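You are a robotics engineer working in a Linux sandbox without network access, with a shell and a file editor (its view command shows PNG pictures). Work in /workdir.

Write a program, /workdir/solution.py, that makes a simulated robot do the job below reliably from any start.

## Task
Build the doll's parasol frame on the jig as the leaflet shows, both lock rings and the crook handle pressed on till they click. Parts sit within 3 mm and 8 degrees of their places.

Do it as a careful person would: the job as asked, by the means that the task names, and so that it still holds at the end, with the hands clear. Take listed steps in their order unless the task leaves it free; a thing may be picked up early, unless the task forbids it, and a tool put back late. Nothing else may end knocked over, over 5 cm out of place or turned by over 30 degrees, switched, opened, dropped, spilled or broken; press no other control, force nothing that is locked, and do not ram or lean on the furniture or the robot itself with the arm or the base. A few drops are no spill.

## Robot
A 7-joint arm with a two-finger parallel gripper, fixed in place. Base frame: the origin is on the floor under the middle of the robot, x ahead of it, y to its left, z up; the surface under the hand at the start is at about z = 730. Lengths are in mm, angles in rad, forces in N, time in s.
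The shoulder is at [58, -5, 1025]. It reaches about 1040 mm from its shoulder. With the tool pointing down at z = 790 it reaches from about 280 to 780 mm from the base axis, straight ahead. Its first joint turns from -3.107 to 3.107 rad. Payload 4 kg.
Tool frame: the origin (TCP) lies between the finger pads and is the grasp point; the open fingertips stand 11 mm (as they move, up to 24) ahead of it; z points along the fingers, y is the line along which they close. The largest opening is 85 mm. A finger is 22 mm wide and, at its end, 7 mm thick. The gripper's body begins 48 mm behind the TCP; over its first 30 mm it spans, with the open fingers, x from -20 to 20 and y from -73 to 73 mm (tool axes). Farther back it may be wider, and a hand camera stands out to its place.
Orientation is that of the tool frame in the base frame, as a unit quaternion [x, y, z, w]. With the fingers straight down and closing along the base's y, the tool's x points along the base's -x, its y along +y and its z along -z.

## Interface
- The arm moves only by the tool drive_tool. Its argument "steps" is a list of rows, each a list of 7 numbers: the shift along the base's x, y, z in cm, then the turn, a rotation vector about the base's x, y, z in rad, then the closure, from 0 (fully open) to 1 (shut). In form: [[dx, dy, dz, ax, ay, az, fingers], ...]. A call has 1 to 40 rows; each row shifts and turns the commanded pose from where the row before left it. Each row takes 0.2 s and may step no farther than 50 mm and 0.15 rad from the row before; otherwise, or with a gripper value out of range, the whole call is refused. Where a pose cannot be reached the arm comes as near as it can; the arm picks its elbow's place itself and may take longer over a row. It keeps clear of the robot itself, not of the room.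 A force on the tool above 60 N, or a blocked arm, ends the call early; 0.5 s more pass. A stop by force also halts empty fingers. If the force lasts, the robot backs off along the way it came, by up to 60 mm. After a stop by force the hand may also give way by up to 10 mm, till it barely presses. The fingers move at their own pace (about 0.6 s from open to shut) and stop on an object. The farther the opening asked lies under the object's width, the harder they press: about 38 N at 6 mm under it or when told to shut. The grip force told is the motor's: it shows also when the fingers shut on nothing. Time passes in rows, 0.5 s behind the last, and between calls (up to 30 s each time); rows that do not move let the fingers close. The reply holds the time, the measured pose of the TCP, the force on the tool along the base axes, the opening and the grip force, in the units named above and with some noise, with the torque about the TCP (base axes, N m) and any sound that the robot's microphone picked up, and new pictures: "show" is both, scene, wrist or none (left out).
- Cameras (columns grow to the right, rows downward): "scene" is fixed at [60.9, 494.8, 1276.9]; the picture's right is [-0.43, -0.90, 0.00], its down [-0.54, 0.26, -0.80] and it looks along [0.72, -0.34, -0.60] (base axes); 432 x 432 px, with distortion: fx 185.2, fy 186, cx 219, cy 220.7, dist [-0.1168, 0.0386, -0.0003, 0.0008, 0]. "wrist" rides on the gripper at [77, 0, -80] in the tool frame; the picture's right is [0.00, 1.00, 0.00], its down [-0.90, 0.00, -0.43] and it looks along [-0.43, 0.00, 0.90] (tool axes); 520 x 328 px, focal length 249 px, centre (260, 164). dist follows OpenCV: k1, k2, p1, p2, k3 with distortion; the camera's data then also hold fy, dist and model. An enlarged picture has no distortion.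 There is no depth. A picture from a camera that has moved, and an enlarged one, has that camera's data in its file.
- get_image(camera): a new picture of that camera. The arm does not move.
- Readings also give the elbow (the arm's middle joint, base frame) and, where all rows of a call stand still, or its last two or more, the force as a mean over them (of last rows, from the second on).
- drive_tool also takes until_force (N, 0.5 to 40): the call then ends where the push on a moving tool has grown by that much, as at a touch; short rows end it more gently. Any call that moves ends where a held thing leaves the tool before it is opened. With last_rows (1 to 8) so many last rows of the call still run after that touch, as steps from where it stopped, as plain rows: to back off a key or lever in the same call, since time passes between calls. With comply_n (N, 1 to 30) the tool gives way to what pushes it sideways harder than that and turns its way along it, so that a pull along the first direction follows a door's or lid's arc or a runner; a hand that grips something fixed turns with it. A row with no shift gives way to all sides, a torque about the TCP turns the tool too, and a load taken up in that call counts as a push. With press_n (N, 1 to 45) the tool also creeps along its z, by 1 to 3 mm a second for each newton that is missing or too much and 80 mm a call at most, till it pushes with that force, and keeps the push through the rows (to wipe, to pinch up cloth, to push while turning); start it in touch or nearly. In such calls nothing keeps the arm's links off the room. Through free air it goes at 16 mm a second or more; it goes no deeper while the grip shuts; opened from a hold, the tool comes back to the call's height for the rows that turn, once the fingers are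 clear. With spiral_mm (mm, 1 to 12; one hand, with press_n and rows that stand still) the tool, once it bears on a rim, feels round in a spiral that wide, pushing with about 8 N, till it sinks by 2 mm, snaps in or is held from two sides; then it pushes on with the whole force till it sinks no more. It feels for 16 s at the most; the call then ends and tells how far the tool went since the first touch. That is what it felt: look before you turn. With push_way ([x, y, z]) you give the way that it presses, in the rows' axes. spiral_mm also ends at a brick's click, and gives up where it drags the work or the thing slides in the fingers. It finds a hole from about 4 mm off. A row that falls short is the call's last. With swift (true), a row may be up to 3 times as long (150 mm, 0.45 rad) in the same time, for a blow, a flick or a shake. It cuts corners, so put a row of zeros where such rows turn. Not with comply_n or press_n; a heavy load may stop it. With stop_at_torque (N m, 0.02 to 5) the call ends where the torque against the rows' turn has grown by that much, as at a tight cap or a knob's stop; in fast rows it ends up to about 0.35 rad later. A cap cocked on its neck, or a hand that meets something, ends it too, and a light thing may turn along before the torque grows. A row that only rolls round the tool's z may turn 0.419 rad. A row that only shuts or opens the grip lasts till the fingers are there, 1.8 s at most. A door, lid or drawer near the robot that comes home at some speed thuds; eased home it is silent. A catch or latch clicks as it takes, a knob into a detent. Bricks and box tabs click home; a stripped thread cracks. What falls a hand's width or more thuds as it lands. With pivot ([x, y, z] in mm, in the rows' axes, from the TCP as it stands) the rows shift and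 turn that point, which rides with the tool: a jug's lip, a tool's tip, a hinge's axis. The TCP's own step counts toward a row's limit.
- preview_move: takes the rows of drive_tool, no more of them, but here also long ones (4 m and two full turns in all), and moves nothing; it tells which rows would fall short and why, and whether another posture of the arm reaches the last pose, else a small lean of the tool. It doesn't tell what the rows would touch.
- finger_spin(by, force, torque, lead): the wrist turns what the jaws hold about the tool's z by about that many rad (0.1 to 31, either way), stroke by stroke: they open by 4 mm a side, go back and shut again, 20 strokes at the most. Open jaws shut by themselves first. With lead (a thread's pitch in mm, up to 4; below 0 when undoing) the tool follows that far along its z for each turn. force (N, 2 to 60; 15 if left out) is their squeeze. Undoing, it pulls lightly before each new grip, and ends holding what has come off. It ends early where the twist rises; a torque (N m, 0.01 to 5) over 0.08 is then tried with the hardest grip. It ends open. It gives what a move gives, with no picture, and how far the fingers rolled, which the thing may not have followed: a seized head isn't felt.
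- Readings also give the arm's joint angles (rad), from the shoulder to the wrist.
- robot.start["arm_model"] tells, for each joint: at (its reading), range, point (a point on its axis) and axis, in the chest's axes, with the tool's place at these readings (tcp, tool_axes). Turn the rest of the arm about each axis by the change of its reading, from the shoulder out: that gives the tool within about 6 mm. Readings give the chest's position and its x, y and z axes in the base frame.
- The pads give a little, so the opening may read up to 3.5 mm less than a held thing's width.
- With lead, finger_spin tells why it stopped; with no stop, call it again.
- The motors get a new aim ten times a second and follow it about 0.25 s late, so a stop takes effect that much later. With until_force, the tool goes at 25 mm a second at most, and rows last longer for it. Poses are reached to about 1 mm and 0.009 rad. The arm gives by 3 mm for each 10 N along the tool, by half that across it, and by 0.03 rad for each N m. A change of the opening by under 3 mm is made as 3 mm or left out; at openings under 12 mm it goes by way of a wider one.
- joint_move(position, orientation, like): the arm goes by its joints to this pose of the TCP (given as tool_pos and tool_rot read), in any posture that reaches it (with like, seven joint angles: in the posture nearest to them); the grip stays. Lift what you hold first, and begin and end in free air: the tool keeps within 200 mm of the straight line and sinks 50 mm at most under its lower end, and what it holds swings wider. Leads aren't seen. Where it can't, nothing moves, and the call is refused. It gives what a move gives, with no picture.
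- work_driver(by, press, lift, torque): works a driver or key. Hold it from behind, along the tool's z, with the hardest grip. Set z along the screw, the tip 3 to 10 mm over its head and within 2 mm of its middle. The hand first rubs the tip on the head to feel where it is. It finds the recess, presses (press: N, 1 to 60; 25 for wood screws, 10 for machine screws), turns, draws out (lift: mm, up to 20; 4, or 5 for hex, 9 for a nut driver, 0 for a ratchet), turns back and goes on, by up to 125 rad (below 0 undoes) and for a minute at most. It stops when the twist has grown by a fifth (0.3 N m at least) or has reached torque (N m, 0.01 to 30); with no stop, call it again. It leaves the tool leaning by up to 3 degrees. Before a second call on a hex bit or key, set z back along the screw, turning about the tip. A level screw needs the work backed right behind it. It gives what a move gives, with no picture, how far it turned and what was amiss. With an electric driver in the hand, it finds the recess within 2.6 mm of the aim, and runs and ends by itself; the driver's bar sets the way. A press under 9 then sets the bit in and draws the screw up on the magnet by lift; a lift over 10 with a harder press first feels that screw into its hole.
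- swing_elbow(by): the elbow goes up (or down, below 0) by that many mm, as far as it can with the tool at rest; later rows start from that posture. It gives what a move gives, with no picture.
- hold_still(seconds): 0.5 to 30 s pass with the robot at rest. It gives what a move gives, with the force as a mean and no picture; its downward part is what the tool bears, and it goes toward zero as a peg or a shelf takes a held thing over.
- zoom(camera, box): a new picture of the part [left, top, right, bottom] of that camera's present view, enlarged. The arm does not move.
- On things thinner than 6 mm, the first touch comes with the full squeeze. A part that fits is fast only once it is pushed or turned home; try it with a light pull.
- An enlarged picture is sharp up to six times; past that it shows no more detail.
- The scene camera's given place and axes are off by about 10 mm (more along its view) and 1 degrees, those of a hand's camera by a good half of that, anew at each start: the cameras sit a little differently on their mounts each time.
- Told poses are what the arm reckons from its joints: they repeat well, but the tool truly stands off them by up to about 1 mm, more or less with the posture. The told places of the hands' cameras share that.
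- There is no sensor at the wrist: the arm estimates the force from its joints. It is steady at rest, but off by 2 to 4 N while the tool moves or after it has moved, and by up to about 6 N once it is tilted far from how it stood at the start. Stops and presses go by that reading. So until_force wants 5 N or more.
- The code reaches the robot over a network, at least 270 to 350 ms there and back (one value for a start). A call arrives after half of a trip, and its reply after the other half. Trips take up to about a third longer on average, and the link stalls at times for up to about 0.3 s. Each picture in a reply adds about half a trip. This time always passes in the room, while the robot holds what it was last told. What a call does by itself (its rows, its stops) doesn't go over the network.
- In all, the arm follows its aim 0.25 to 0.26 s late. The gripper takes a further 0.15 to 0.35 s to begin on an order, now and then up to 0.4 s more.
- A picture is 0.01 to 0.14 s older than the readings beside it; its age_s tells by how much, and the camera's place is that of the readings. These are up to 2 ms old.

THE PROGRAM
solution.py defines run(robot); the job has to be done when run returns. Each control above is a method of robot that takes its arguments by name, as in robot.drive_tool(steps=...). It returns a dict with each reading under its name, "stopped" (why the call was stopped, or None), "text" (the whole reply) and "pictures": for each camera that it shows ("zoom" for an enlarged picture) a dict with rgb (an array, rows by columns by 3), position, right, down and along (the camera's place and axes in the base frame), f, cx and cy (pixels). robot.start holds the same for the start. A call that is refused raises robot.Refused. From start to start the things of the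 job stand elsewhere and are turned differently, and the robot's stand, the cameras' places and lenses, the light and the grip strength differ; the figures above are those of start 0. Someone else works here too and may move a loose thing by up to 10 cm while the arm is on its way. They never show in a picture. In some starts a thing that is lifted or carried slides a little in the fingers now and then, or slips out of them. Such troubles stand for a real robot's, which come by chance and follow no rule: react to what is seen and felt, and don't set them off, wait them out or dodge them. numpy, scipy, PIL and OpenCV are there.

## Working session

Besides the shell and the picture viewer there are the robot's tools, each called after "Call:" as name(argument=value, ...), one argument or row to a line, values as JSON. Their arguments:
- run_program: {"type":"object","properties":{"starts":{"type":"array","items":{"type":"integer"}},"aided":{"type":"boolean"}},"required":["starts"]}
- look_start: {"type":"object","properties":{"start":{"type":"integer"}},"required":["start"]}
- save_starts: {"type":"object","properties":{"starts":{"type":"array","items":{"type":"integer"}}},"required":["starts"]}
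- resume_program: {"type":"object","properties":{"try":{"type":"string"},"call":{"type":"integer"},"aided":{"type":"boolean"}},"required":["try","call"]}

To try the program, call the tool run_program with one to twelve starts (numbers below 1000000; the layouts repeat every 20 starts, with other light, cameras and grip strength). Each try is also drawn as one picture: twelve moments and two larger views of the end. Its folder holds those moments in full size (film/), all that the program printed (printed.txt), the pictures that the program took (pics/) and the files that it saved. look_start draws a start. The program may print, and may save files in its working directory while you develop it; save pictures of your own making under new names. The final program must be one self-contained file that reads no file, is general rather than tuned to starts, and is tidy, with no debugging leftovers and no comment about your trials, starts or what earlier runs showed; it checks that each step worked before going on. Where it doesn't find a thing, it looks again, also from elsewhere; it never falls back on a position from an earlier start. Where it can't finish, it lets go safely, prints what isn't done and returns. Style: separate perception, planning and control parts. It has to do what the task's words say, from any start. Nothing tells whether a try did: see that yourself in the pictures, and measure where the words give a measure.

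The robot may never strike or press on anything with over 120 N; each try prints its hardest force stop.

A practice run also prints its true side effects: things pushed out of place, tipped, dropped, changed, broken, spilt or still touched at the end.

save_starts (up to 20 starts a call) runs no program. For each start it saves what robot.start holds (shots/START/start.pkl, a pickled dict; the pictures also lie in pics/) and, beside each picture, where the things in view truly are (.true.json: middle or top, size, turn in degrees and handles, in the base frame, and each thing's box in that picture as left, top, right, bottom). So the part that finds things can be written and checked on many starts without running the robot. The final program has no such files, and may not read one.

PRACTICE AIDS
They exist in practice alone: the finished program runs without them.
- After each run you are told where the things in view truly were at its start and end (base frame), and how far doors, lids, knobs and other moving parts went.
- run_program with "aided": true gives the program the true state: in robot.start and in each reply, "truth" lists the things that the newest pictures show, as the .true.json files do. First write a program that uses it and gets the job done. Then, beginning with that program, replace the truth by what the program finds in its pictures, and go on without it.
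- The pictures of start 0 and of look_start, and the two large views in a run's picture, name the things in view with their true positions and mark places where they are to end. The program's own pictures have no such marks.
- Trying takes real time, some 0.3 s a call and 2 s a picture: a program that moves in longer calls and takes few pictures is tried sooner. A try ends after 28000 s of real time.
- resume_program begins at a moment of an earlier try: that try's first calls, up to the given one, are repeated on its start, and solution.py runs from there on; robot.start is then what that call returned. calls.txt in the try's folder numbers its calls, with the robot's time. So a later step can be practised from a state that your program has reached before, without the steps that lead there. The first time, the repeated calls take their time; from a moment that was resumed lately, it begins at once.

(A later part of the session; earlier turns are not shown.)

```bash
cd /workdir && wc -l src/*.py && cat build.sh
```

```text
  257 src/00_geometry.py
  325 src/10_models.py
  203 src/20_fitting.py
  160 src/30_finding.py
  248 src/40_motion.py
  140 src/45_handling.py
  101 src/50_arm.py
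  148 src/55_scout.py
  253 src/60_job.py
 1835 total
#!/bin/bash
# build.sh [extra dev files]  -> solution.py
cd /workdir; cat src/*.py "$@" > solution.py; python3 -c "import ast;ast.parse(open('solution.py').read())" && wc -l solution.py
```

```bash
cd /workdir && cat src/00_geometry.py src/10_models.py
```

```text
"""Builds the doll's parasol frame on its jig.

The file has five parts: geometry, models of the things, perception, planning and control;
the job at its end puts them together. Lengths are in mm, angles in rad, forces in N.
Poses are 4 x 4 matrices in the base frame unless their name says otherwise.
"""
import functools
import itertools
from dataclasses import dataclass, field

import cv2
import numpy as np
from scipy.spatial import ConvexHull
from scipy.spatial.transform import Rotation

# ======================================================================================
# Geometry
# ======================================================================================

DEG = np.pi / 180
SIXTH = np.pi / 3
UP = np.array([0.0, 0.0, 1.0])


def shift(x=0.0, y=0.0, z=0.0):
    pose = np.eye(4)
    pose[:3, 3] = x, y, z
    return pose


def turn(vector):
    pose = np.eye(4)
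    pose[:3, :3] = cv2.Rodrigues(np.asarray(vector, float))[0]
    return pose


def turn_x(angle):
    return turn([angle, 0, 0])


def turn_y(angle):
    return turn([0, angle, 0])


def turn_z(angle):
    return turn([0, 0, angle])


def inverse(pose):
    result = np.eye(4)
    result[:3, :3] = pose[:3, :3].T
    result[:3, 3] = -pose[:3, :3].T @ pose[:3, 3]
    return result


def apply(pose, points):
    return np.asarray(points, float) @ pose[:3, :3].T + pose[:3, 3]


def rotation_vector(matrix):
    return Rotation.from_matrix(matrix[:3, :3]).as_rotvec()


def nudged(pose, twist):
    """The pose moved along and turned about its own axes."""
    return pose @ shift(*twist[:3]) @ turn(twist[3:])


def twist_between(start, end):
    step = inverse(start) @ end
    return np.r_[step[:3, 3], rotation_vector(step)]


def gap(first, second):
    """Distance and angle between two poses."""
    twist = twist_between(first, second)
    return norm(twist[:3]), norm(twist[3:])


def raised(pose, height):
    return shift(z=height) @ pose


def norm(vectors):
    return np.linalg.norm(vectors, axis=-1)


def unit(vectors):
    return vectors / np.maximum(norm(vectors), 1e-9)[..., None]


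def wrap(angle, period=2 * np.pi):
    return (angle + period / 2) % period - period / 2


def bearing(vector):
    return np.arctan2(vector[1], vector[0])


def heading(angle):
    return np.array([np.cos(angle), np.sin(angle), 0.0])


def yaw_of(pose):
    return bearing(pose[:3, 0])


def tilt_of(pose):
    return np.arccos(np.clip(pose[2, 2], -1, 1))


def level_pose(place, yaw):
    return shift(*place) @ turn_z(yaw)


def swing(start, end):
    """The shortest turn that takes one direction to another."""
    axis = np.cross(start, end)
    if norm(axis) < 1e-9:
        axis = 1e-12 * np.cross(start, [0.6, 0.64, 0.48])
    return turn(axis / norm(axis) * np.arctan2(norm(axis), start @ end))


def circle(radius, z=0.0, count=48, phase=0.0):
    angles = phase + np.arange(count) * 2 * np.pi / count
    return np.c_[radius * np.cos(angles), radius * np.sin(angles), np.full(count, z)]


def rounded(corners, radius, steps=4):
    """A convex counter-clockwise outline with its corners rounded."""
    corners, outline = np.asarray(corners, float), []
    for before, corner, after in zip(np.roll(corners, 1, 0), corners, np.roll(corners, -1, 0)):
        first = bearing(corner - before) - np.pi / 2
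        sweep = wrap(bearing(after - corner) - np.pi / 2 - first)
        centre = corner - heading(first + sweep / 2)[:2] * radius / np.cos(sweep / 2)
        outline += [centre + radius * heading(first + sweep * k / steps)[:2] for k in range(steps + 1)]
    return np.array(outline)


def rectangle(half_x, half_y):
    return np.array([[half_x, -half_y], [half_x, half_y], [-half_x, half_y], [-half_x, -half_y]], float)


class Shape:
    """A rigid thing: its sharp edges, its round sides and the convex solids that fill it."""

    def __init__(self):
        self.edges = np.zeros((0, 2, 3))
        self.barrels = np.zeros((0, 8))
        self.solids = []
        self._packed = None

    def loop(self, points):
        self.edges = np.concatenate([self.edges, np.stack([points, np.roll(points, -1, 0)], 1)])
        return self

    def solid(self, points, edges=True):
        """Adds the convex hull of the points."""
        points = np.asarray(points, float)
        hull = ConvexHull(points)
        _, distinct = np.unique(np.round(hull.equations, 3) + 0.0, axis=0, return_index=True)
        self.solids.append((hull.equations[distinct], points[hull.vertices]))
        if edges:
            pairs = {tuple(sorted(np.delete(face, k)))
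                     for face, plane, neighbours in zip(hull.simplices, hull.equations, hull.neighbors)
                     for k, other in enumerate(neighbours) if plane[:3] @ hull.equations[other, :3] < 0.93}
            self.edges = np.concatenate([self.edges, points[np.array(sorted(pairs))]])
        return self

    def prism(self, outline, bottom, top, edges=True):
        return self.solid([[x, y, z] for z in (bottom, top) for x, y in np.asarray(outline)[:, :2]], edges)

    def box(self, xs, ys, zs, edges=True):
        return self.solid(list(itertools.product(xs, ys, zs)), edges)

    def barrel(self, start, end, radius, end_radius=None):
        """Adds a round side, whose outline depends on where it is seen from."""
        row = np.r_[start, end, radius, radius if end_radius is None else end_radius]
        self.barrels = np.vstack([self.barrels, row])
        return self

    def turned(self, profile, bore=()):
        """Adds a body of revolution about z; profile and bore list (radius, z) from below."""
        for radius, z in (*profile, *bore):
            self.loop(circle(radius, z))
        for (r0, z0), (r1, z1) in zip(profile, profile[1:]):
            if z1 - z0 > 2:
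                self.barrel([0, 0, z0], [0, 0, z1], r0, r1)
        if not bore:
            return self.solid(np.vstack([circle(r, z, 12) for r, z in profile]), False)
        for k in range(8):
            ring = [circle(r, z, 16)[[2 * k, 2 * k + 1, (2 * k + 2) % 16]] for r, z in profile]
            ring += [circle(r / np.cos(np.pi / 8), z, 8)[[k, (k + 1) % 8]] for r, z in bore]
            self.solid(np.vstack(ring), False)
        return self

    def add(self, other, pose):
        self.edges = np.concatenate([self.edges, apply(pose, other.edges)])
        ends = [apply(pose, other.barrels[:, k:k + 3]) for k in (0, 3)]
        self.barrels = np.vstack([self.barrels, np.c_[ends[0], ends[1], other.barrels[:, 6:]]])
        self.solids += [(planes @ inverse(pose), apply(pose, corners)) for planes, corners in other.solids]
        return self

    def outline(self, eye):
        """All edges, with the sides of the barrels as they are seen from the eye."""
        start, end, radii = self.barrels[:, :3], self.barrels[:, 3:6], self.barrels[:, 6:]
        axis = unit(end - start)
        towards = eye - start
        towards = towards - axis * np.sum(towards * axis, 1, keepdims=True)
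        cosine = np.minimum(radii[:, 0] / np.maximum(norm(towards), 1e-6), 1)[:, None]
        front, side = unit(towards) * cosine, np.cross(axis, unit(towards)) * np.sqrt(1 - cosine ** 2)
        sides = [np.stack([start + out * radii[:, :1], end + out * radii[:, 1:]], 1)
                 for out in (front + side, front - side)]
        return np.concatenate([self.edges, *sides])

    @property
    def corners(self):
        return np.vstack([corners for _, corners in self.solids])

    @property
    def spheres(self):
        """Middles and radii of spheres round the solids."""
        if self._packed is None:
            middles = np.array([(c.min(0) + c.max(0)) / 2 for _, c in self.solids])
            self._packed = middles, np.array([norm(c - m).max() for (_, c), m in zip(self.solids, middles)])
        return self._packed

    def hides(self, points, eye, margin=-0.12):
        """Which of the points this shape, grown by the margin, hides from the eye."""
        hidden = np.zeros(len(points), bool)
        if not self.solids or not len(points):
            return hidden
        rays = eye - points
        middles, radii = self.spheres
        offsets = middles[:, None] - points
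        along = np.clip(np.sum(offsets * rays, 2) / np.sum(rays * rays, 1), 0, 1)
        near = norm(offsets - along[..., None] * rays) < radii[:, None] + max(margin, 0)
        for k in np.flatnonzero(near.any(1)):
            which = np.flatnonzero(near[k] & ~hidden)
            planes = self.solids[k][0]
            height = points[which] @ planes[:, :3].T + planes[:, 3] - margin
            rate = rays[which] @ planes[:, :3].T
            crossing = -height / np.where(np.abs(rate) < 1e-9, 1e-9, rate)
            enter = np.where(rate <= -1e-9, crossing, 0).max(1, initial=0)
            leave = np.where(rate > -1e-9, crossing, 1).min(1, initial=1)
            hidden[which] = enter < leave
        return hidden

    def clearance(self, points, limit):
        """For each point, a lower bound of its distance from the shape, up to the limit."""
        result = np.full(len(points), float(limit))
        middles, radii = self.spheres
        near = norm(middles[:, None] - points) < radii[:, None] + limit
        for k in np.flatnonzero(near.any(1)):
            planes, which = self.solids[k][0], np.flatnonzero(near[k])
            result[which] = np.minimum(result[which], (points[which] @ planes[:, :3].T + planes[:, 3]).max(1))
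        return result


# ======================================================================================
# Models of the things and of the hand
# ======================================================================================

TABLE_Z = 730.0
SLAB_TOP = 12.0
LANES = (-85, -51, -17, 17, 51, 85)
STICK_TOP = 200.0
PIN_RADIUS = 16.1
MAX_OPENING = 85.0


def jig_shape():
    """Origin under the stick on the table, x towards a fork."""
    jig = Shape().prism(rounded(circle(165, 0, 6)[:, :2], 20), 0, 16)
    jig.turned([(49.9, 16), (49.9, 26), (47.9, 28)]).turned([(9.5, 28), (9.5, 34)])
    jig.solid(np.vstack([circle(r, z, 6, SIXTH / 2) for r, z in ((5.2, 34), (5.2, 168), (4.2, 170))]))
    jig.turned([(3.03, 170), (3.03, 198.85), (1.9, STICK_TOP)])
    fork = Shape().box((128, 140), (-11, 11), (16, 40))
    for side in (1, -1):
        fork.solid([(x, side * y, z) for x in (128, 140) for y, z in ((3.1, 40), (11, 40), (11, 49), (5.7, 49))])
    for k in range(6):
        jig.add(fork, turn_z(k * SIXTH))
    return jig


def hub_shape(top):
    """The notch or the runner: origin in the middle of the underside, x along a slot."""
    mirror = turn_z(SIXTH) @ np.diag([1, -1, 1, 1.0])
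    ridge = heading(SIXTH / 2)

    def both_sides(points):
        return np.vstack([points, apply(mirror, points)])

    def at(radius, z):
        return radius * ridge + [0, 0, z]

    sector = Shape().solid(both_sides([(x, 3.17, z) for x in (9.2, 25.03) for z in (0, 9)]
                                      + [at(25.45, 0), at(25.45, 9)]), False)
    lip = Shape().solid([(x, 3.17, z) for x in (19.2, 25.03) for z in (9, 12)] + [(20.15, 4.36, 14.5), (24.7, 4.36, 14.5)]
                        + [at(22.17, 9), at(22.17, 12), at(23.27, 14.5), at(25.45, 9), at(25.45, 14.5)], False)
    lines = [[(10, 3.17, 0), (25.03, 3.17, 0), at(25.45, 0), at(25.45, 14.5), (24.7, 4.36, 14.5), (20.15, 4.36, 14.5),
              at(23.27, 14.5)],
             [(25.03, 3.17, 0), (25.03, 3.17, 12), (24.7, 4.36, 14.5)],
             [(10, 3.17, 9), (19.2, 3.17, 9), at(22.17, 9)],
             [(19.2, 3.17, 9), (19.2, 3.17, 12), (25.03, 3.17, 12)],
             [(19.2, 3.17, 12), (20.15, 4.36, 14.5)]]
    lip.edges = np.array([pair for line in lines for pair in zip(line, line[1:])], float)
    sector.add(lip, np.eye(4)).add(lip, mirror)
    hub = Shape().turned([(10.5, 0), (10.5, top - 1), (9.5, top)])
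    hub.loop(circle(5.48, top, 6, SIXTH / 2)).loop(circle(5.48, 0, 6, SIXTH / 2))
    for k in range(6):
        hub.add(sector, turn_z(k * SIXTH))
    return hub


def tube_shape(radius, height, bevel, bore, lead_in):
    """A ring that is the same either way up: origin in the middle of the underside."""
    return Shape().turned([(radius - bevel, 0), (radius, bevel), (radius, height - bevel), (radius - bevel, height)],
                          [(bore + lead_in, 0), (bore, lead_in), (bore, height - lead_in), (bore + lead_in, height)])


def cup_shape():
    """Origin in the middle of the open underside."""
    cup = Shape().turned([(14.5, 0), (15, 0.5), (15, 12.5), (14.5, 13)], [(12.45, 0), (12.45, 10)])
    return cup.loop(circle(3.85, 13)).loop(circle(3.85, 10)).solid(np.vstack([circle(14, z, 12) for z in (10, 13)]), False)


def crook_shape():
    """Origin in the middle of the socket's mouth, the hook towards x."""
    crook = Shape().turned([(6.5, 0), (6.5, 40)])
    spine = [np.array([18.1 - 18.1 * np.cos(a), 0, 40.1 + 18.1 * np.sin(a)]) for a in np.linspace(0, 3.43, 15)]
    for start, end in zip(spine, spine[1:]):
        ring = apply(swing(UP, unit(end - start)), circle(6.1, 0, 8))
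        crook.barrel(start, end, 6.4).solid(np.vstack([start + ring, end + ring]), False)
    return crook.loop(spine[-1] + apply(turn_y(3.43), circle(6.4)))


def rod_shape(near, far, half_width, half_height, bevel):
    """A rib's or stretcher's bar and cross pin: origin in the pin, x along the bar."""
    profile = [(x, side * z) for side in (1, -1) for x, z in (
        (near, half_height - bevel), (near + bevel, half_height), (far - bevel, half_height), (far, half_height - bevel))]
    rod = Shape().solid([(x, y, z) for x, z in profile for y in (-half_width, half_width)])
    return rod.add(Shape().turned([(1.5, -6.2), (1.5, 6.2)]), turn_x(np.pi / 2))


def rib_shape():
    rib = rod_shape(-4, 148.7, 2.5, 3.85, 2.4)
    for side in (1, -1):
        section = ((2.5, -3), (3.85, -3), (5.87, 12.1), (4.55, 12.1), (2.5, 3.85))
        rib.solid([(x, side * y, z) for x in (63.85, 80) for y, z in section])
    return rib


def slab_shape(half_x, half_y):
    return Shape().prism(rounded(rectangle(half_x, half_y), 8, 3), 0, SLAB_TOP)


def board_shape():
    """Origin under the middle, y from the hubs' pegs to the crook's socket."""
    board = slab_shape(85, 145)
    board.add(Shape().turned([(13.2, 12), (13.2, 26)], [(7.1, 12), (7.1, 26)]), shift(30, 105))
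    board.add(Shape().turned([(21, 12), (21, 15)], [(15.8, 12), (15.8, 15)]), shift(42, 35))
    for x in (-42, 42):
        board.add(Shape().turned([(4, 12), (4, 21), (3, 22)]), shift(x, -105))
        board.add(Shape().turned([(14, 12), (14, 18)]).turned([(9.5, 18), (9.5, 23)]), shift(x, -35))
    board.add(Shape().turned([(4.5, 12), (4.5, 22)]), shift(-42, 35))
    return board.add(Shape().turned([(7, 12), (7, 16)]).turned([(2.5, 16), (2.5, 22)]), shift(-42, 105))


def rack_shape():
    """Origin under the middle, x along the rods from pin to tip."""
    rack = slab_shape(150, 107.5)
    for x in (-112, -68, -10, 105.3):
        rack.box((x - 4, x + 4), (-100, 100), (12, 22))
        for lane, side in itertools.product(LANES, (1, -1)):
            rack.box((x - 4, x + 4), (lane + side * 3.6, lane + side * 7.4), (22, 26))
    return rack


def leaflet_shape():
    """Origin in the middle of the sheet's lower edge, x towards its back."""
    sheet = np.array([[0, -210, 0], [145, -210, 265], [145, 210, 265], [0, 210, 0]], float)
    return Shape().loop(sheet).solid(np.vstack([sheet, [[193, -210, 0], [193, 210, 0]]]), False)


def fingertip(opening):
    """How far the fingertips stand ahead of the TCP."""
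    return np.sqrt(57.15 ** 2 - (opening / 2 - 5.3) ** 2) - 32.45


@functools.cache
def pads_shape(opening):
    pads, tip, half = Shape(), fingertip(opening), opening / 2
    for side in (1, -1):
        pads.box((-11, 11), (side * half, side * (half + 6.6)), (tip - 37.5, tip))
        pads.box((-8, 8), (side * (half + 6), side * (half + 13.5)), (tip - 40, tip - 6), False)
    return pads


@functools.cache
def links_shape(opening):
    """The fingers behind their pads, the gripper's body and the wrist, in the tool frame."""
    hand, tip, half = Shape(), fingertip(opening), opening / 2
    for side in (1, -1):
        links = ((half, tip - 36), (half + 17, tip - 36), (half + 31, tip - 50), (62 + 0.13 * opening, -62 - 0.33 * opening),
                 (30, -100), (5, -80))
        hand.solid([(x, side * y, z) for x in (-19.5, 19.5) for y, z in links], False)
    hand.box((-20, 20), (-25, 25), (-100, -48), False).box((-55, -30), (-18, 18), (-119, -81), False)
    return hand.solid(np.vstack([circle(r, z, 10) for r, z in ((39, -99), (39, -230), (50, -280), (50, -350))]), False)


@functools.cache
def bulk_shape(opening):
    """All of the hand but the pads, with its cameras."""
    hand = Shape().add(links_shape(opening), np.eye(4)).box((35, 82), (-46, 46), (-165, -130), False)
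    bracket = ((84, -80), (99, -99), (80, -113), (60, -92), (37, -124), (37, -112))
    return hand.solid([(x, y, z) for y in (-16, 16) for x, z in bracket], False)


def tool_axes(side, lean=0.0):
    """The tool pointing down with its camera towards the bearing `side`, and leaning over to it."""
    return turn_z(side) @ turn_x(np.pi) @ turn_y(-lean)


@dataclass(eq=False)
class Body:
    """A shape at a pose. In a fit it may stray from that pose by `slack`, along and about its axes."""
    shape: Shape
    pose: np.ndarray
    slack: tuple = (0,) * 6
    in_hand: bool = False
    score: float = 0.0
    evidence: float = 0.0
    spread: np.ndarray = None


@dataclass(eq=False)
class Grip:
    """The tool's pose in a part's frame, closing along the part's y."""
    pose: np.ndarray
    width: float
    cost: float

    @property
    def opening(self):
        return max(self.width + 12, 17)


def pinch(width, lean, x, z, cost):
    """The grip that has the pads' lowest corners at x and z."""
    pose = shift(x, 0, z) @ tool_axes(0, lean) @ shift(-11 if lean >= 0 else 11, 0, -fingertip(width))
    return Grip(pose, width, cost)


def round_grips(width, floor, top, cost=0.0):
    """Grips across a round side that reaches from floor to top; leaning ones let the stick pass the hand."""
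    grips = []
    for lean, x in ((0, 11), (15, 6), (25, 2), (32, 1), (38, 1), (44, 1), (45, 3), (45, 8), (58, 3.5)):
        covered = top - floor - x * np.tan(lean * DEG)
        if covered > 3:
            grips.append(pinch(width, lean * DEG, x, floor, cost + 6 / covered + (lean / 40) ** 2))
    return grips


def with_flipped(grips, height):
    """Adds the grips that take the part from its other end."""
    flip = shift(z=height) @ turn_x(np.pi)
    return grips + [Grip(flip @ grip.pose, grip.width, grip.cost + 1) for grip in grips]


def rod_grips(width, half_height, places, leans):
    return [pinch(width, lean * DEG, x + (11 if lean >= 0 else -11), -half_height - under, cost + abs(x - places[0]) / 20)
            for x in places for lean in leans for under, cost in ((4, 0), (-1, 1.5))]


def crook_grips():
    grips = [pinch(13, lean * DEG, x, 33, abs(lean) / 30) for lean, x in ((0, 15), (15, 9), (-15, -7), (30, 3), (-30, -3))]
    return grips + [Grip(grip.pose @ turn_z(np.pi), grip.width, grip.cost - 0.3) for grip in grips]


def colour(brightness, redness, blueness):
    """The least and the greatest tints of a colour: logarithms of ratios, taken against the table top."""
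    return np.array([brightness, redness, blueness], np.float32).T


ANY = colour((-9, 9), (-9, 9), (-9, 9))
TABLE_TOP = colour((-0.5, 0.2), (-0.03, 0.03), (-0.04, 0.04))
WOOD = colour((-0.6, 0.3), (0.28, 0.40), (-0.36, -0.18))
BAMBOO = colour((-0.1, 0.5), (0.17, 0.27), (-0.45, -0.15))
BLUE = colour((-0.7, 0.0), (-0.16, -0.04), (0.25, 0.38))
WHITE = colour((0.25, 0.8), (0.07, 0.16), (0.05, 0.16))
BLACK = colour((-2.5, -0.6), (0.05, 0.20), (0.0, 0.2))
GREEN = colour((-1.6, -0.4), (-0.80, -0.16), (-0.45, -0.05))
GOLD = colour((-0.9, 0.3), (0.22, 0.45), (-1.6, -0.6))
RED = colour((-1.0, -0.1), (0.70, 1.50), (-0.2, 0.2))
BROWN = colour((-1.2, -0.55), (0.36, 0.65), (-0.3, -0.02))


@dataclass(eq=False)
class Kind:
    """A kind of part. Its twins are the poses in which it looks the same."""
    name: str
    shape: Shape
    colour: np.ndarray
    grips: list
    turns: int = 1
    flip_height: float = 0.0

    def twins(self):
        count = self.turns or 24
        flips = [np.eye(4)] + [shift(z=self.flip_height) @ turn_x(np.pi)] * bool(self.flip_height)
        return [flip @ turn_z(2 * np.pi * k / count) for flip in flips for k in range(count)]

    def middle(self):
        return (self.shape.corners.min(0) + self.shape.corners.max(0)) / 2

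    def radius(self):
        return norm(self.shape.corners - self.middle).max()

    def lying(self, up):
        """The pose with this own direction upwards, the middle over the origin and the lowest point at z = 0."""
        pose = swing(up, UP) @ shift(*-self.middle)
        return raised(pose, -apply(pose, self.shape.corners)[:, 2].min())

    def lies(self):
        """The distinct ways in which the part may lie or lean."""
        ups, symmetries = [], np.array(self.twins)[:, :3, :3]
        for tilt, spin in itertools.product(np.arange(0, 181, 15) * DEG, np.arange(0, 360, 15) * DEG):
            up = np.sin(tilt) * heading(spin) + np.cos(tilt) * UP
            if all((symmetries @ up @ other).max() < np.cos(9 * DEG) for other in ups):
                ups.append(up)
        return [pose for pose in map(self.lying, ups) if apply(pose, self.middle)[2] < 35]


HUB_RIM_GRIPS = with_flipped(round_grips(50.1, 1.5, 12, 0.8), 14.5)
NOTCH = Kind("notch", hub_shape(24), BLACK, round_grips(21, 15.5, 23) + HUB_RIM_GRIPS, 6)
RUNNER = Kind("runner", hub_shape(44), GREEN, round_grips(21, 22, 43) + HUB_RIM_GRIPS, 6)
RING = Kind("lock ring", tube_shape(25, 8, 1, 10.75, 1.4), WHITE, round_grips(50, 1.2, 7), 0, 8)
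SLEEVE = Kind("sleeve", tube_shape(8.8, 22, 0.5, 5.35, 1.15), GOLD, round_grips(17.6, 4, 21.5), 0, 22)
CUP = Kind("tip cup", cup_shape(), GOLD, with_flipped(round_grips(30, 1.5, 12.5), 13) + round_grips(30, 4, 12.5), 0)
COLLAR = Kind("collar", tube_shape(8.9, 11, 2.2, 3.2, 1.15), RED, round_grips(17.8, 1.2, 8.8), 0, 11)
CROOK = Kind("crook handle", crook_shape(), BROWN, crook_grips())
RIB = Kind("rib", rib_shape(), BAMBOO, rod_grips(5, 3.85, (50, 44), (8, 4, 0, -12, -22, -32, -42)))
STRETCHER = Kind("stretcher", rod_shape(-3, 86.2, 1.95, 2.9, 1.8), RED,
                 rod_grips(3.9, 2.9, (47, 43, 39), (-20, -25, -15, -32)))


@dataclass(eq=False)
class Part(Body):
    kind: Kind = None
    placed: bool = False

    @property
    def middle(self):
        return apply(self.pose, self.kind.middle)


@dataclass(eq=False)
class Fixture:
    """A thing that stands on the table: the level and the outline of its coloured patch, how many times that
    outline repeats in a turn, and the parts that the fixture holds at first."""
    name: str
    shape: Shape
    colour: np.ndarray
    level: float
    patch: np.ndarray
    turns: int
    holds: list = field(default_factory=list)


JIG = Fixture("jig", jig_shape(), BLUE, 16, circle(165, 0, 6), 6)
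LEAFLET = Fixture("leaflet", leaflet_shape(), WHITE, 0, np.c_[rectangle(15, 210) + [15, 0], np.zeros(4)], 1)
BOARD = Fixture("board", board_shape(), WOOD, SLAB_TOP, np.c_[rectangle(85, 145), np.zeros(4)], 2,
                [(RING, shift(-42, -35, 18)), (RING, shift(42, -35, 18)), (SLEEVE, shift(-42, 35, 12)),
                 (COLLAR, shift(-42, 105, 16)), (CROOK, shift(29.6, 105, 12) @ turn_y(3 * DEG))])
RACK = Fixture("rack", rack_shape(), WOOD, SLAB_TOP, np.c_[rectangle(150, 107.5), np.zeros(4)], 2,
               [(kind, shift(x, lane, z)) for kind, x, z in ((RIB, -25, 25.85), (STRETCHER, -132, 24.9)) for lane in LANES])
FIXTURES = (JIG, BOARD, RACK, LEAFLET)
```

```bash
cd /workdir && cat src/20_fitting.py src/30_finding.py
```

```text
# ======================================================================================
# Perception: pictures and the fitting of shapes to them
# ======================================================================================

NOMINAL_MOUNT = np.array([[0, -0.9029, -0.4298, 77.0], [1, 0, 0, 0], [0, -0.4298, 0.9029, -80.0], [0, 0, 0, 1]])
NOMINAL_MOUNT[:3, :3] = Rotation.from_matrix(NOMINAL_MOUNT[:3, :3]).as_matrix()


class View:
    """A picture without distortion, with the camera that took it."""

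    def __init__(self, picture, mount=None, opening=85.0):
        self.focal, self.centre = picture["f"], np.array([picture["cx"], picture["cy"]], float)
        self.rgb = np.ascontiguousarray(picture["rgb"])
        if picture.get("dist") is not None and np.any(picture["dist"]):
            lens = np.array([[self.focal, 0, self.centre[0]], [0, picture.get("fy", self.focal), self.centre[1]], [0, 0, 1]])
            ideal = lens.copy()
            ideal[1, 1] = self.focal
            self.rgb = cv2.undistort(self.rgb, lens, np.asarray(picture["dist"], float), None, ideal)
        self.size = np.array(self.rgb.shape[1::-1])
        told = shift(*picture["position"])
        told[:3, :3] = Rotation.from_matrix(np.c_[picture["right"], picture["down"], picture["along"]]).as_matrix()
        self.mount = mount
        self.tool = told if mount is None else told @ inverse(NOMINAL_MOUNT)
        shapes = [] if mount is None else [pads_shape(round(opening)), links_shape(round(opening))]
        self.fingers = [Body(shape, np.eye(4), in_hand=True) for shape in shapes]
        self.tone = cv2.GaussianBlur(np.sqrt(self.rgb.astype(np.float32) + 6), (0, 0), 0.8)
        self.noise = 0.02 + float(np.median(norm(np.diff(self.tone[::4], axis=1))))

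    @property
    def camera(self):
        return self.tool if self.mount is None else self.tool @ self.mount.pose

    @property
    def eye(self):
        return self.camera[:3, 3]

    def tint(self):
        """Each pixel's brightness, redness and blueness against the green table top; None if that doesn't show."""
        red, green, blue = np.log(self.rgb.astype(np.float32) + 4).transpose(2, 0, 1)
        tint = np.dstack([(red + green + blue) / 3, red - green, blue - green])
        table = tint[(tint[..., 0] > 4) & (tint[..., 1:].max(2) < 0.02) & (np.abs(tint[..., 1:].sum(2) + 0.25) < 0.15)]
        return tint - np.median(table, 0) if len(table) > 0.03 * red.size else None

    def pose_of(self, body):
        return self.tool @ body.pose if body.in_hand else body.pose

    def project(self, points):
        local = apply(inverse(self.camera), points)
        return self.centre + self.focal * local[..., :2] / np.maximum(local[..., 2:], 1.0) - PIXEL_MIDDLE

    def rays(self, pixels):
        flat = (np.asarray(pixels, float) + PIXEL_MIDDLE - self.centre) / self.focal
        return unit(np.concatenate([flat, np.ones_like(flat[..., :1])], -1) @ self.camera[:3, :3].T)

    def on_level(self, pixels, z):
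        rays = self.rays(pixels)
        return self.eye + rays * (z - self.eye[2]) / np.minimum(rays[..., 2:], -1e-3)

    def scale_at(self, point):
        """Pixels for each mm at that point."""
        return self.focal / max(apply(inverse(self.camera), point)[2], 20.0)

    def frames(self, pixels, border=2):
        return np.all((pixels >= border) & (pixels <= self.size - 1 - border), -1)

    def hidden(self, points, bodies, margin=0.4):
        """Which points the fingers or the given bodies, grown by the margin, hide."""
        hidden = np.zeros(len(points), bool)
        for body in [*bodies, *self.fingers]:
            back = inverse(self.pose_of(body))
            grown = max(margin, FINGER_MARGIN) if body in self.fingers else margin
            hidden |= body.shape.hides(apply(back, points), apply(back, self.eye), grown)
        return hidden

    def edge_samples(self, body, others=(), spacing=5.0, border=2):
        """Points on the body's visible edges (own frame), their pixels and the edges' normals there."""
        pose = self.pose_of(body)
        eye = apply(inverse(pose), self.eye)
        edges = body.shape.outline(eye)
        lengths = norm(np.diff(self.project(apply(pose, edges)), axis=1)[:, 0])
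        ends = np.cumsum(np.minimum(lengths, 1500))
        marks = np.arange(spacing / 2, ends[-1], spacing)
        which = np.searchsorted(ends, marks)
        part = 1 - (ends[which] - marks) / np.minimum(lengths[which], 1500)
        along = edges[which, 1] - edges[which, 0]
        points = edges[which, 0] + part[:, None] * along
        pixels = self.project(apply(pose, points))
        keep = np.flatnonzero(self.frames(pixels, border))
        keep = keep[~body.shape.hides(points[keep], eye)]
        keep = keep[~self.hidden(apply(pose, points[keep]), [other for other in others if other is not body], -0.12)]
        tangents = unit(self.project(apply(pose, points[keep] + 0.01 * unit(along[keep]))) - pixels[keep])
        return points[keep], pixels[keep], tangents[:, ::-1] * [1, -1]

    def steps(self, pixels, normals, reach):
        """The brightness or colour steps along each normal: their offsets and their strengths (0 to 1)."""
        offsets = np.arange(-reach - 2, reach + 3, dtype=np.float32)
        profile = 0
        for aside in (-1.5, 0, 1.5):
            start = pixels + aside * normals[:, ::-1] * [1, -1]
            grid = (start[:, None] + offsets[None, :, None] * normals[:, None]).astype(np.float32)
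            profile = profile + cv2.remap(self.tone, grid, None, cv2.INTER_LINEAR, borderMode=cv2.BORDER_REPLICATE)
        slope = norm(profile[:, 2:] - profile[:, :-2]) / 6
        before, middle, after = slope[:, :-2], slope[:, 1:-1], slope[:, 2:]
        peak = (middle >= before) & (middle > after)
        where = offsets[2:-2] + 0.5 * (before - after) / np.minimum(before - 2 * middle + after, -1e-6) * peak
        strength = peak * middle ** 2 / (middle ** 2 + (3 * self.noise) ** 2) * (middle > 1.2 * self.noise)
        best = np.argsort(-middle * peak, 1)[:, :6]
        return np.take_along_axis(where, best, 1), np.take_along_axis(strength, best, 1)


PIXEL_MIDDLE = 0.5
FINGER_MARGIN = 1.0
SAMPLES_PER_VIEW = 60
CHANCE_SCORE = 0.25


def pixel_rates(view, body, points, normals):
    """How far the samples move along their normals as the body, the camera's mount and the tool are nudged."""
    to_camera = inverse(view.camera) @ view.pose_of(body)
    local = apply(to_camera, points)
    across = np.c_[normals, -np.sum(normals * local[:, :2], 1) / local[:, 2]] * view.focal / local[:, 2:]
    own = across @ to_camera[:3, :3]
    return np.c_[own, np.cross(points, own)], -np.c_[across, np.cross(local, across)]


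def fit(views, bodies, others=(), reach=8.0, mount_slack=None, wobble=0.0, finest=1.0):
    """Moves the bodies until their edges lie on those in the pictures, and scores each from 0 to 1.

    reach is how far off (pixels) they may be at first. With mount_slack the hand camera's mount is
    fitted too; with wobble (mm) each picture may have been taken that far from its told place.
    """
    mount = views[0].mount
    movers = [*bodies, *([mount] if mount_slack is not None else [])]
    slack = np.concatenate([body.slack for body in bodies] + [mount_slack] * (mount_slack is not None)
                           + [np.r_[[wobble] * 3, [wobble / 600] * 3]] * len(views))
    free = slack > 0
    origins, told = [mover.pose for mover in movers], [view.tool for view in views]
    total = np.zeros(len(slack))
    rounds = max(int(np.ceil(np.log2(max(reach / finest, 1)))), 1)
    normal = np.eye(free.sum())
    for width in [*np.geomspace(reach / 1.5, finest, rounds + 1), finest]:
        rates, places, strengths, shares, owners = [], [], [], [], []
        for v, view in enumerate(views):
            for b, body in enumerate(bodies):
                points, pixels, normals = view.edge_samples(body, [*others, *bodies], 4.0 + width)
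                if not len(points):
                    continue
                rate = np.zeros((len(points), len(slack)))
                rate[:, 6 * b:6 * b + 6], by_camera = pixel_rates(view, body, points, normals)
                if mount_slack is not None:
                    rate[:, 6 * len(bodies):6 * len(movers)] = by_camera
                if not body.in_hand:
                    rate[:, 6 * (len(movers) + v):6 * (len(movers) + v + 1)] = by_camera
                where, strength = view.steps(pixels, normals, int(2.5 * width) + 1)
                rates.append(rate[:, free] * slack[free])
                places.append(where)
                strengths.append(strength)
                shares.append(np.full(len(points), min(1.0, SAMPLES_PER_VIEW / len(points))))
                owners.append(np.full(len(points), b))
        if not rates:
            for body in bodies:
                body.score, body.evidence, body.spread = 0.0, 0.0, np.array(body.slack, float)
            break
        rates, places, strengths, shares, owners = map(np.concatenate, (rates, places, strengths, shares, owners))
        step, so_far = np.zeros(free.sum()), total[free] / slack[free]
        for _ in range(8):
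            likeness = strengths * np.exp(-0.5 * ((places - (rates @ step)[:, None]) / width) ** 2)
            support = likeness.sum(1)
            aim = (likeness * places).sum(1) / np.maximum(support, 1e-9)
            weight = shares * support / (support + 0.25) / (0.6 * width) ** 2
            normal = rates.T @ (rates * weight[:, None]) + np.eye(len(step))
            step = np.linalg.solve(normal, rates.T @ (weight * aim) - so_far)
        total[free] += step * slack[free]
        for k, (mover, origin) in enumerate(zip(movers, origins)):
            mover.pose = nudged(origin, total[6 * k:6 * k + 6])
        if wobble:
            for k, (view, tool) in enumerate(zip(views, told), len(movers)):
                view.tool = nudged(tool @ mount.pose, total[6 * k:6 * k + 6]) @ inverse(mount.pose)
        spread = np.zeros(len(slack))
        spread[free] = np.sqrt(np.diag(np.linalg.inv(normal))) * slack[free]
        for b, body in enumerate(bodies):
            mine = owners == b
            body.score = float(likeness[mine].max(1).sum() / (mine.sum() + 5))
            body.evidence = (body.score - CHANCE_SCORE) * np.sqrt(mine.sum())
            body.spread = spread[6 * b:6 * b + 6]
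    for view, tool in zip(views, told):
        view.tool = tool
    return total[6 * len(movers):].reshape(-1, 6)


def best_fit(views, body, poses, others, reach):
    """Fits the body from each of the poses, and leaves it at the one with the most evidence."""
    others = [other for other in others if other is not body]
    trials = [Body(body.shape, pose, body.slack, body.in_hand) for pose in poses]
    for trial in trials:
        fit(views, [trial], others, reach)
    best = max(trials, key=lambda trial: trial.evidence)
    body.pose, body.score, body.evidence, body.spread = best.pose, best.score, best.evidence, best.spread
    return trials


# ======================================================================================
# Perception: finding things
# ======================================================================================

LEVEL_STEP = 7.0
SEEN, FOUND = 0.38, 0.48


class Chart:
    """A square of the table as the views show it, redrawn as from straight above in cells."""

    def __init__(self, views, middle, half, cell):
        self.views, self.cell = views, cell
        steps = np.arange(-int(half / cell), int(half / cell)) * cell
        self.places = np.stack(np.meshgrid(steps, steps), -1) + middle[:2]
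        self.layer = functools.cache(self._layer)
        self.slopes = functools.cache(self._slopes)

    def _layer(self, view, height):
        """Where the cells at this height lie in the view, and which of them it shows."""
        points = np.dstack([self.places, np.full(self.places.shape[:2], TABLE_Z + height)])
        pixels = view.project(points).astype(np.float32)
        shown = view.frames(pixels, 3)
        shown[shown] = ~view.hidden(points[shown], [], 4.0)
        return pixels, cv2.erode(shown.astype(np.float32), np.ones((3, 3)))

    def _slopes(self, level):
        """For eight directions, how well an edge across that direction shows in each cell at this level."""
        total = 0
        for view in self.views:
            pixels, shown = self.layer(view, level * LEVEL_STEP)
            blur = 0.3 * max(norm(np.diff(pixels[len(pixels) // 2], axis=0))[len(pixels) // 2], 1)
            tone = cv2.remap(cv2.GaussianBlur(view.tone, (0, 0), blur), cv2.resize(pixels, None, fx=2, fy=2), None, 1)
            dx, dy = cv2.Scharr(tone, -1, 1, 0) / 32, cv2.Scharr(tone, -1, 0, 1) / 32
            xx, yy, xy = (dx * dx).sum(2), (dy * dy).sum(2), (dx * dy).sum(2)
            strength, angle = (xx + yy) / (xx + yy + 0.25 ** 2), 0.5 * np.arctan2(2 * xy, xx - yy)
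            maps = np.array([cv2.resize(strength * np.cos(angle - k * np.pi / 8) ** 8, shown.shape, interpolation=cv2.INTER_AREA)
                             for k in range(8)], np.float32)
            total = total + (maps - maps.mean(0)) * shown / len(self.views)
        return total

    def colours(self, colour, height, on_table=False):
        """How well each cell at this height has the colour, from 0 to 1."""
        total, count = np.zeros(self.places.shape[:2], np.float32), 1e-6
        for view in self.views:
            if view.tint is not None:
                pixels, shown = self.layer(view, height)
                off = np.maximum(np.maximum(colour[0] - view.tint, view.tint - colour[1]), 0) / [0.15, 0.04, 0.05]
                likeness = cv2.remap(np.exp(-0.5 * np.sum(off ** 2, 2)).astype(np.float32), pixels, None, cv2.INTER_LINEAR)
                if on_table:
                    behind = (view.on_level(pixels, TABLE_Z)[..., :2] - self.places[0, 0]) / self.cell
                    likeness *= cv2.remap(self.table, behind.astype(np.float32), None, cv2.INTER_NEAREST)
                total, count = total + shown * likeness, count + shown
        return total / count

    def footprint(self, points, grown=0.0):
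        """The cells that the convex outline of these points covers."""
        mask = np.zeros(self.places.shape[:2], np.uint8)
        outline = cv2.convexHull(np.round(16 * (points[:, :2] - self.places[0, 0]) / self.cell).astype(np.int32))
        cv2.fillConvexPoly(mask, outline, 1, shift=4)
        if grown:
            cv2.polylines(mask, [outline], True, 1, 2 * round(grown / self.cell), shift=4)
        return mask

    def find_fixture(self, fixture):
        """The score and the pose with which the fixture's patch best covers its colour, with table top around it."""
        colours = self.colours(fixture.colour, fixture.level) - self.colours(TABLE_TOP, fixture.level)
        stencil, matches = Chart([], np.zeros(2), norm(fixture.patch).max() + 40, self.cell), []
        for yaw in np.arange(0, 2 * np.pi / fixture.turns, 2.5 * DEG):
            patch, whole = apply(turn_z(yaw), fixture.patch), apply(turn_z(yaw), fixture.shape.corners)
            inside = stencil.footprint(patch)
            around = stencil.footprint(patch, 20) & ~inside & ~stencil.footprint(whole)
            score = cv2.filter2D(colours, -1, inside / inside.sum() - around / around.sum(), borderType=cv2.BORDER_CONSTANT)
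            matches.append((score.max() / 2, level_pose([*self.places.reshape(-1, 2)[score.argmax()], TABLE_Z], yaw)))
        return max(matches, key=lambda match: match[0])

    def table(self):
        """The cells of the table top, with all that stands on it."""
        bare = cv2.morphologyEx((self.colours(TABLE_TOP, 0) > 0.6).astype(np.uint8), cv2.MORPH_OPEN, np.ones((3, 3)))
        _, labels, stats, _ = cv2.connectedComponentsWithStats(bare)
        large = np.flatnonzero(stats[1:, cv2.CC_STAT_AREA] * self.cell ** 2 > 100 ** 2) + 1
        return cv2.erode(self.footprint(self.places[np.isin(labels, large)]) if len(large) else bare, np.ones((3, 3)))

    def spots(self, kind, known):
        """The likeliest places of a part, by its colour, leaving out what the known bodies explain."""
        unknown = self.table.copy()
        for body in known:
            unknown &= ~self.footprint(apply(body.pose, body.shape.corners), 8)
        size, likeness = min(kind.radius / 2, 12) / self.cell, 0
        for height in (8, 22, 36):
            odd = np.maximum(self.colours(ANY, height, True) - sum(self.colours(c, height) for c in (TABLE_TOP, WOOD, BLUE)), 0)
            layer = (self.colours(kind.colour, height, True) + 0.15 * odd) * unknown
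            likeness = np.maximum(likeness, cv2.GaussianBlur(layer, (0, 0), size) - cv2.GaussianBlur(layer, (0, 0), 3 * size))
        spots = []
        while len(spots) < 12 and likeness.max() > 0.02:
            place = self.places.reshape(-1, 2)[likeness.argmax()]
            spots.append((likeness.max(), np.r_[place, TABLE_Z + 18]))
            likeness[norm(self.places - place) < kind.radius + 20] = 0
        return spots

    def scan(self, shape, pose, yaws, count=100):
        """For each yaw, the score and pose of the best match of a shape that lies as in the pose, anywhere."""
        points, angles = edges_from_above(shape, pose, count)
        levels = np.round((points[:, 2] - TABLE_Z) / LEVEL_STEP).astype(int)
        reach = int(norm(points[:, :2]).max() / self.cell) + 2
        size = len(self.places) - 2 * reach
        matches = []
        for yaw in yaws:
            cells = np.round(apply(turn_z(yaw), points)[:, :2] / self.cell).astype(int) + reach
            ways = np.round((angles + yaw) * 8 / np.pi).astype(int) % 8
            total = np.zeros((size, size), np.float32)
            for (x, y), way, level in zip(cells, ways, levels):
                total += self.slopes(level)[way, y:y + size, x:x + size]
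            y, x = np.unravel_index(total.argmax(), total.shape)
            matches.append((total[y, x] / len(points), shift(*self.places[y + reach, x + reach]) @ turn_z(yaw) @ pose))
        return matches


def edges_from_above(shape, pose, count):
    """So many points on the edges that show from above, and the bearings of the edges' normals."""
    eye = apply(inverse(pose), pose[:3, 3] + 1e4 * UP)
    edges = shape.outline(eye)
    along = np.diff(apply(pose, edges), axis=1)[:, 0]
    ends = np.cumsum(norm(along[:, :2]) * (np.abs(along[:, 2]) < 2 * norm(along[:, :2])))
    marks = (np.arange(6 * count) + 0.5) * ends[-1] / (6 * count)
    which = np.searchsorted(ends, marks)
    points = edges[which, 1] - ((ends[which] - marks) / norm(along[which, :2]))[:, None] * np.diff(edges[which], axis=1)[:, 0]
    keep = np.flatnonzero(~shape.hides(points, eye, -0.02))
    keep = keep[np.linspace(0, len(keep) - 1, count).astype(int)]
    return apply(pose, points[keep]), bearing(along[which[keep]].T) + np.pi / 2


def locate(kind, views, place, supports, others):
    """The part as the close views show it near this place, lying in any way on one of the support levels."""
    cell = 1.0 + kind.radius / 60
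    chart = Chart(views, place, 1.7 * kind.radius + 24, cell)
    step = min(15 * DEG, 2 * cell / kind.radius) if kind.turns == 1 else 15 * DEG
    matches = [match for lie, support in itertools.product(kind.lies, supports)
               for match in chart.scan(kind.shape, raised(lie, TABLE_Z + support), np.arange(0, 2 * np.pi, step), 70)]
    starts = []
    for _, pose in sorted(matches, key=lambda match: -match[0])[:300]:
        if len(starts) < 8 and all(apart(kind, pose, other) > 5 for other in starts):
            starts.append(pose)
    part = Part(kind.shape, starts[0], slack_for(kind, [3, 3, 3, 0.12, 0.12, 0.12]), kind=kind)
    best_fit(views, part, starts, others, 2 * views[0].scale_at(place))
    return part


def slack_for(kind, slack):
    """Round parts show no turn about their axis."""
    return np.array(slack, float) * [1, 1, 1, 1, 1, kind.turns > 0]


def apart(kind, first, second):
    """How far a part's points must move to get from one pose to the other, or to a twin of it."""
    marks = kind.middle + kind.radius * np.vstack([np.eye(3), -np.eye(3)])[slice(None) if kind.turns else [2, 5]]
    return min(norm(apply(first, marks) - apply(second @ twin, marks)).max() for twin in kind.twins)
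```

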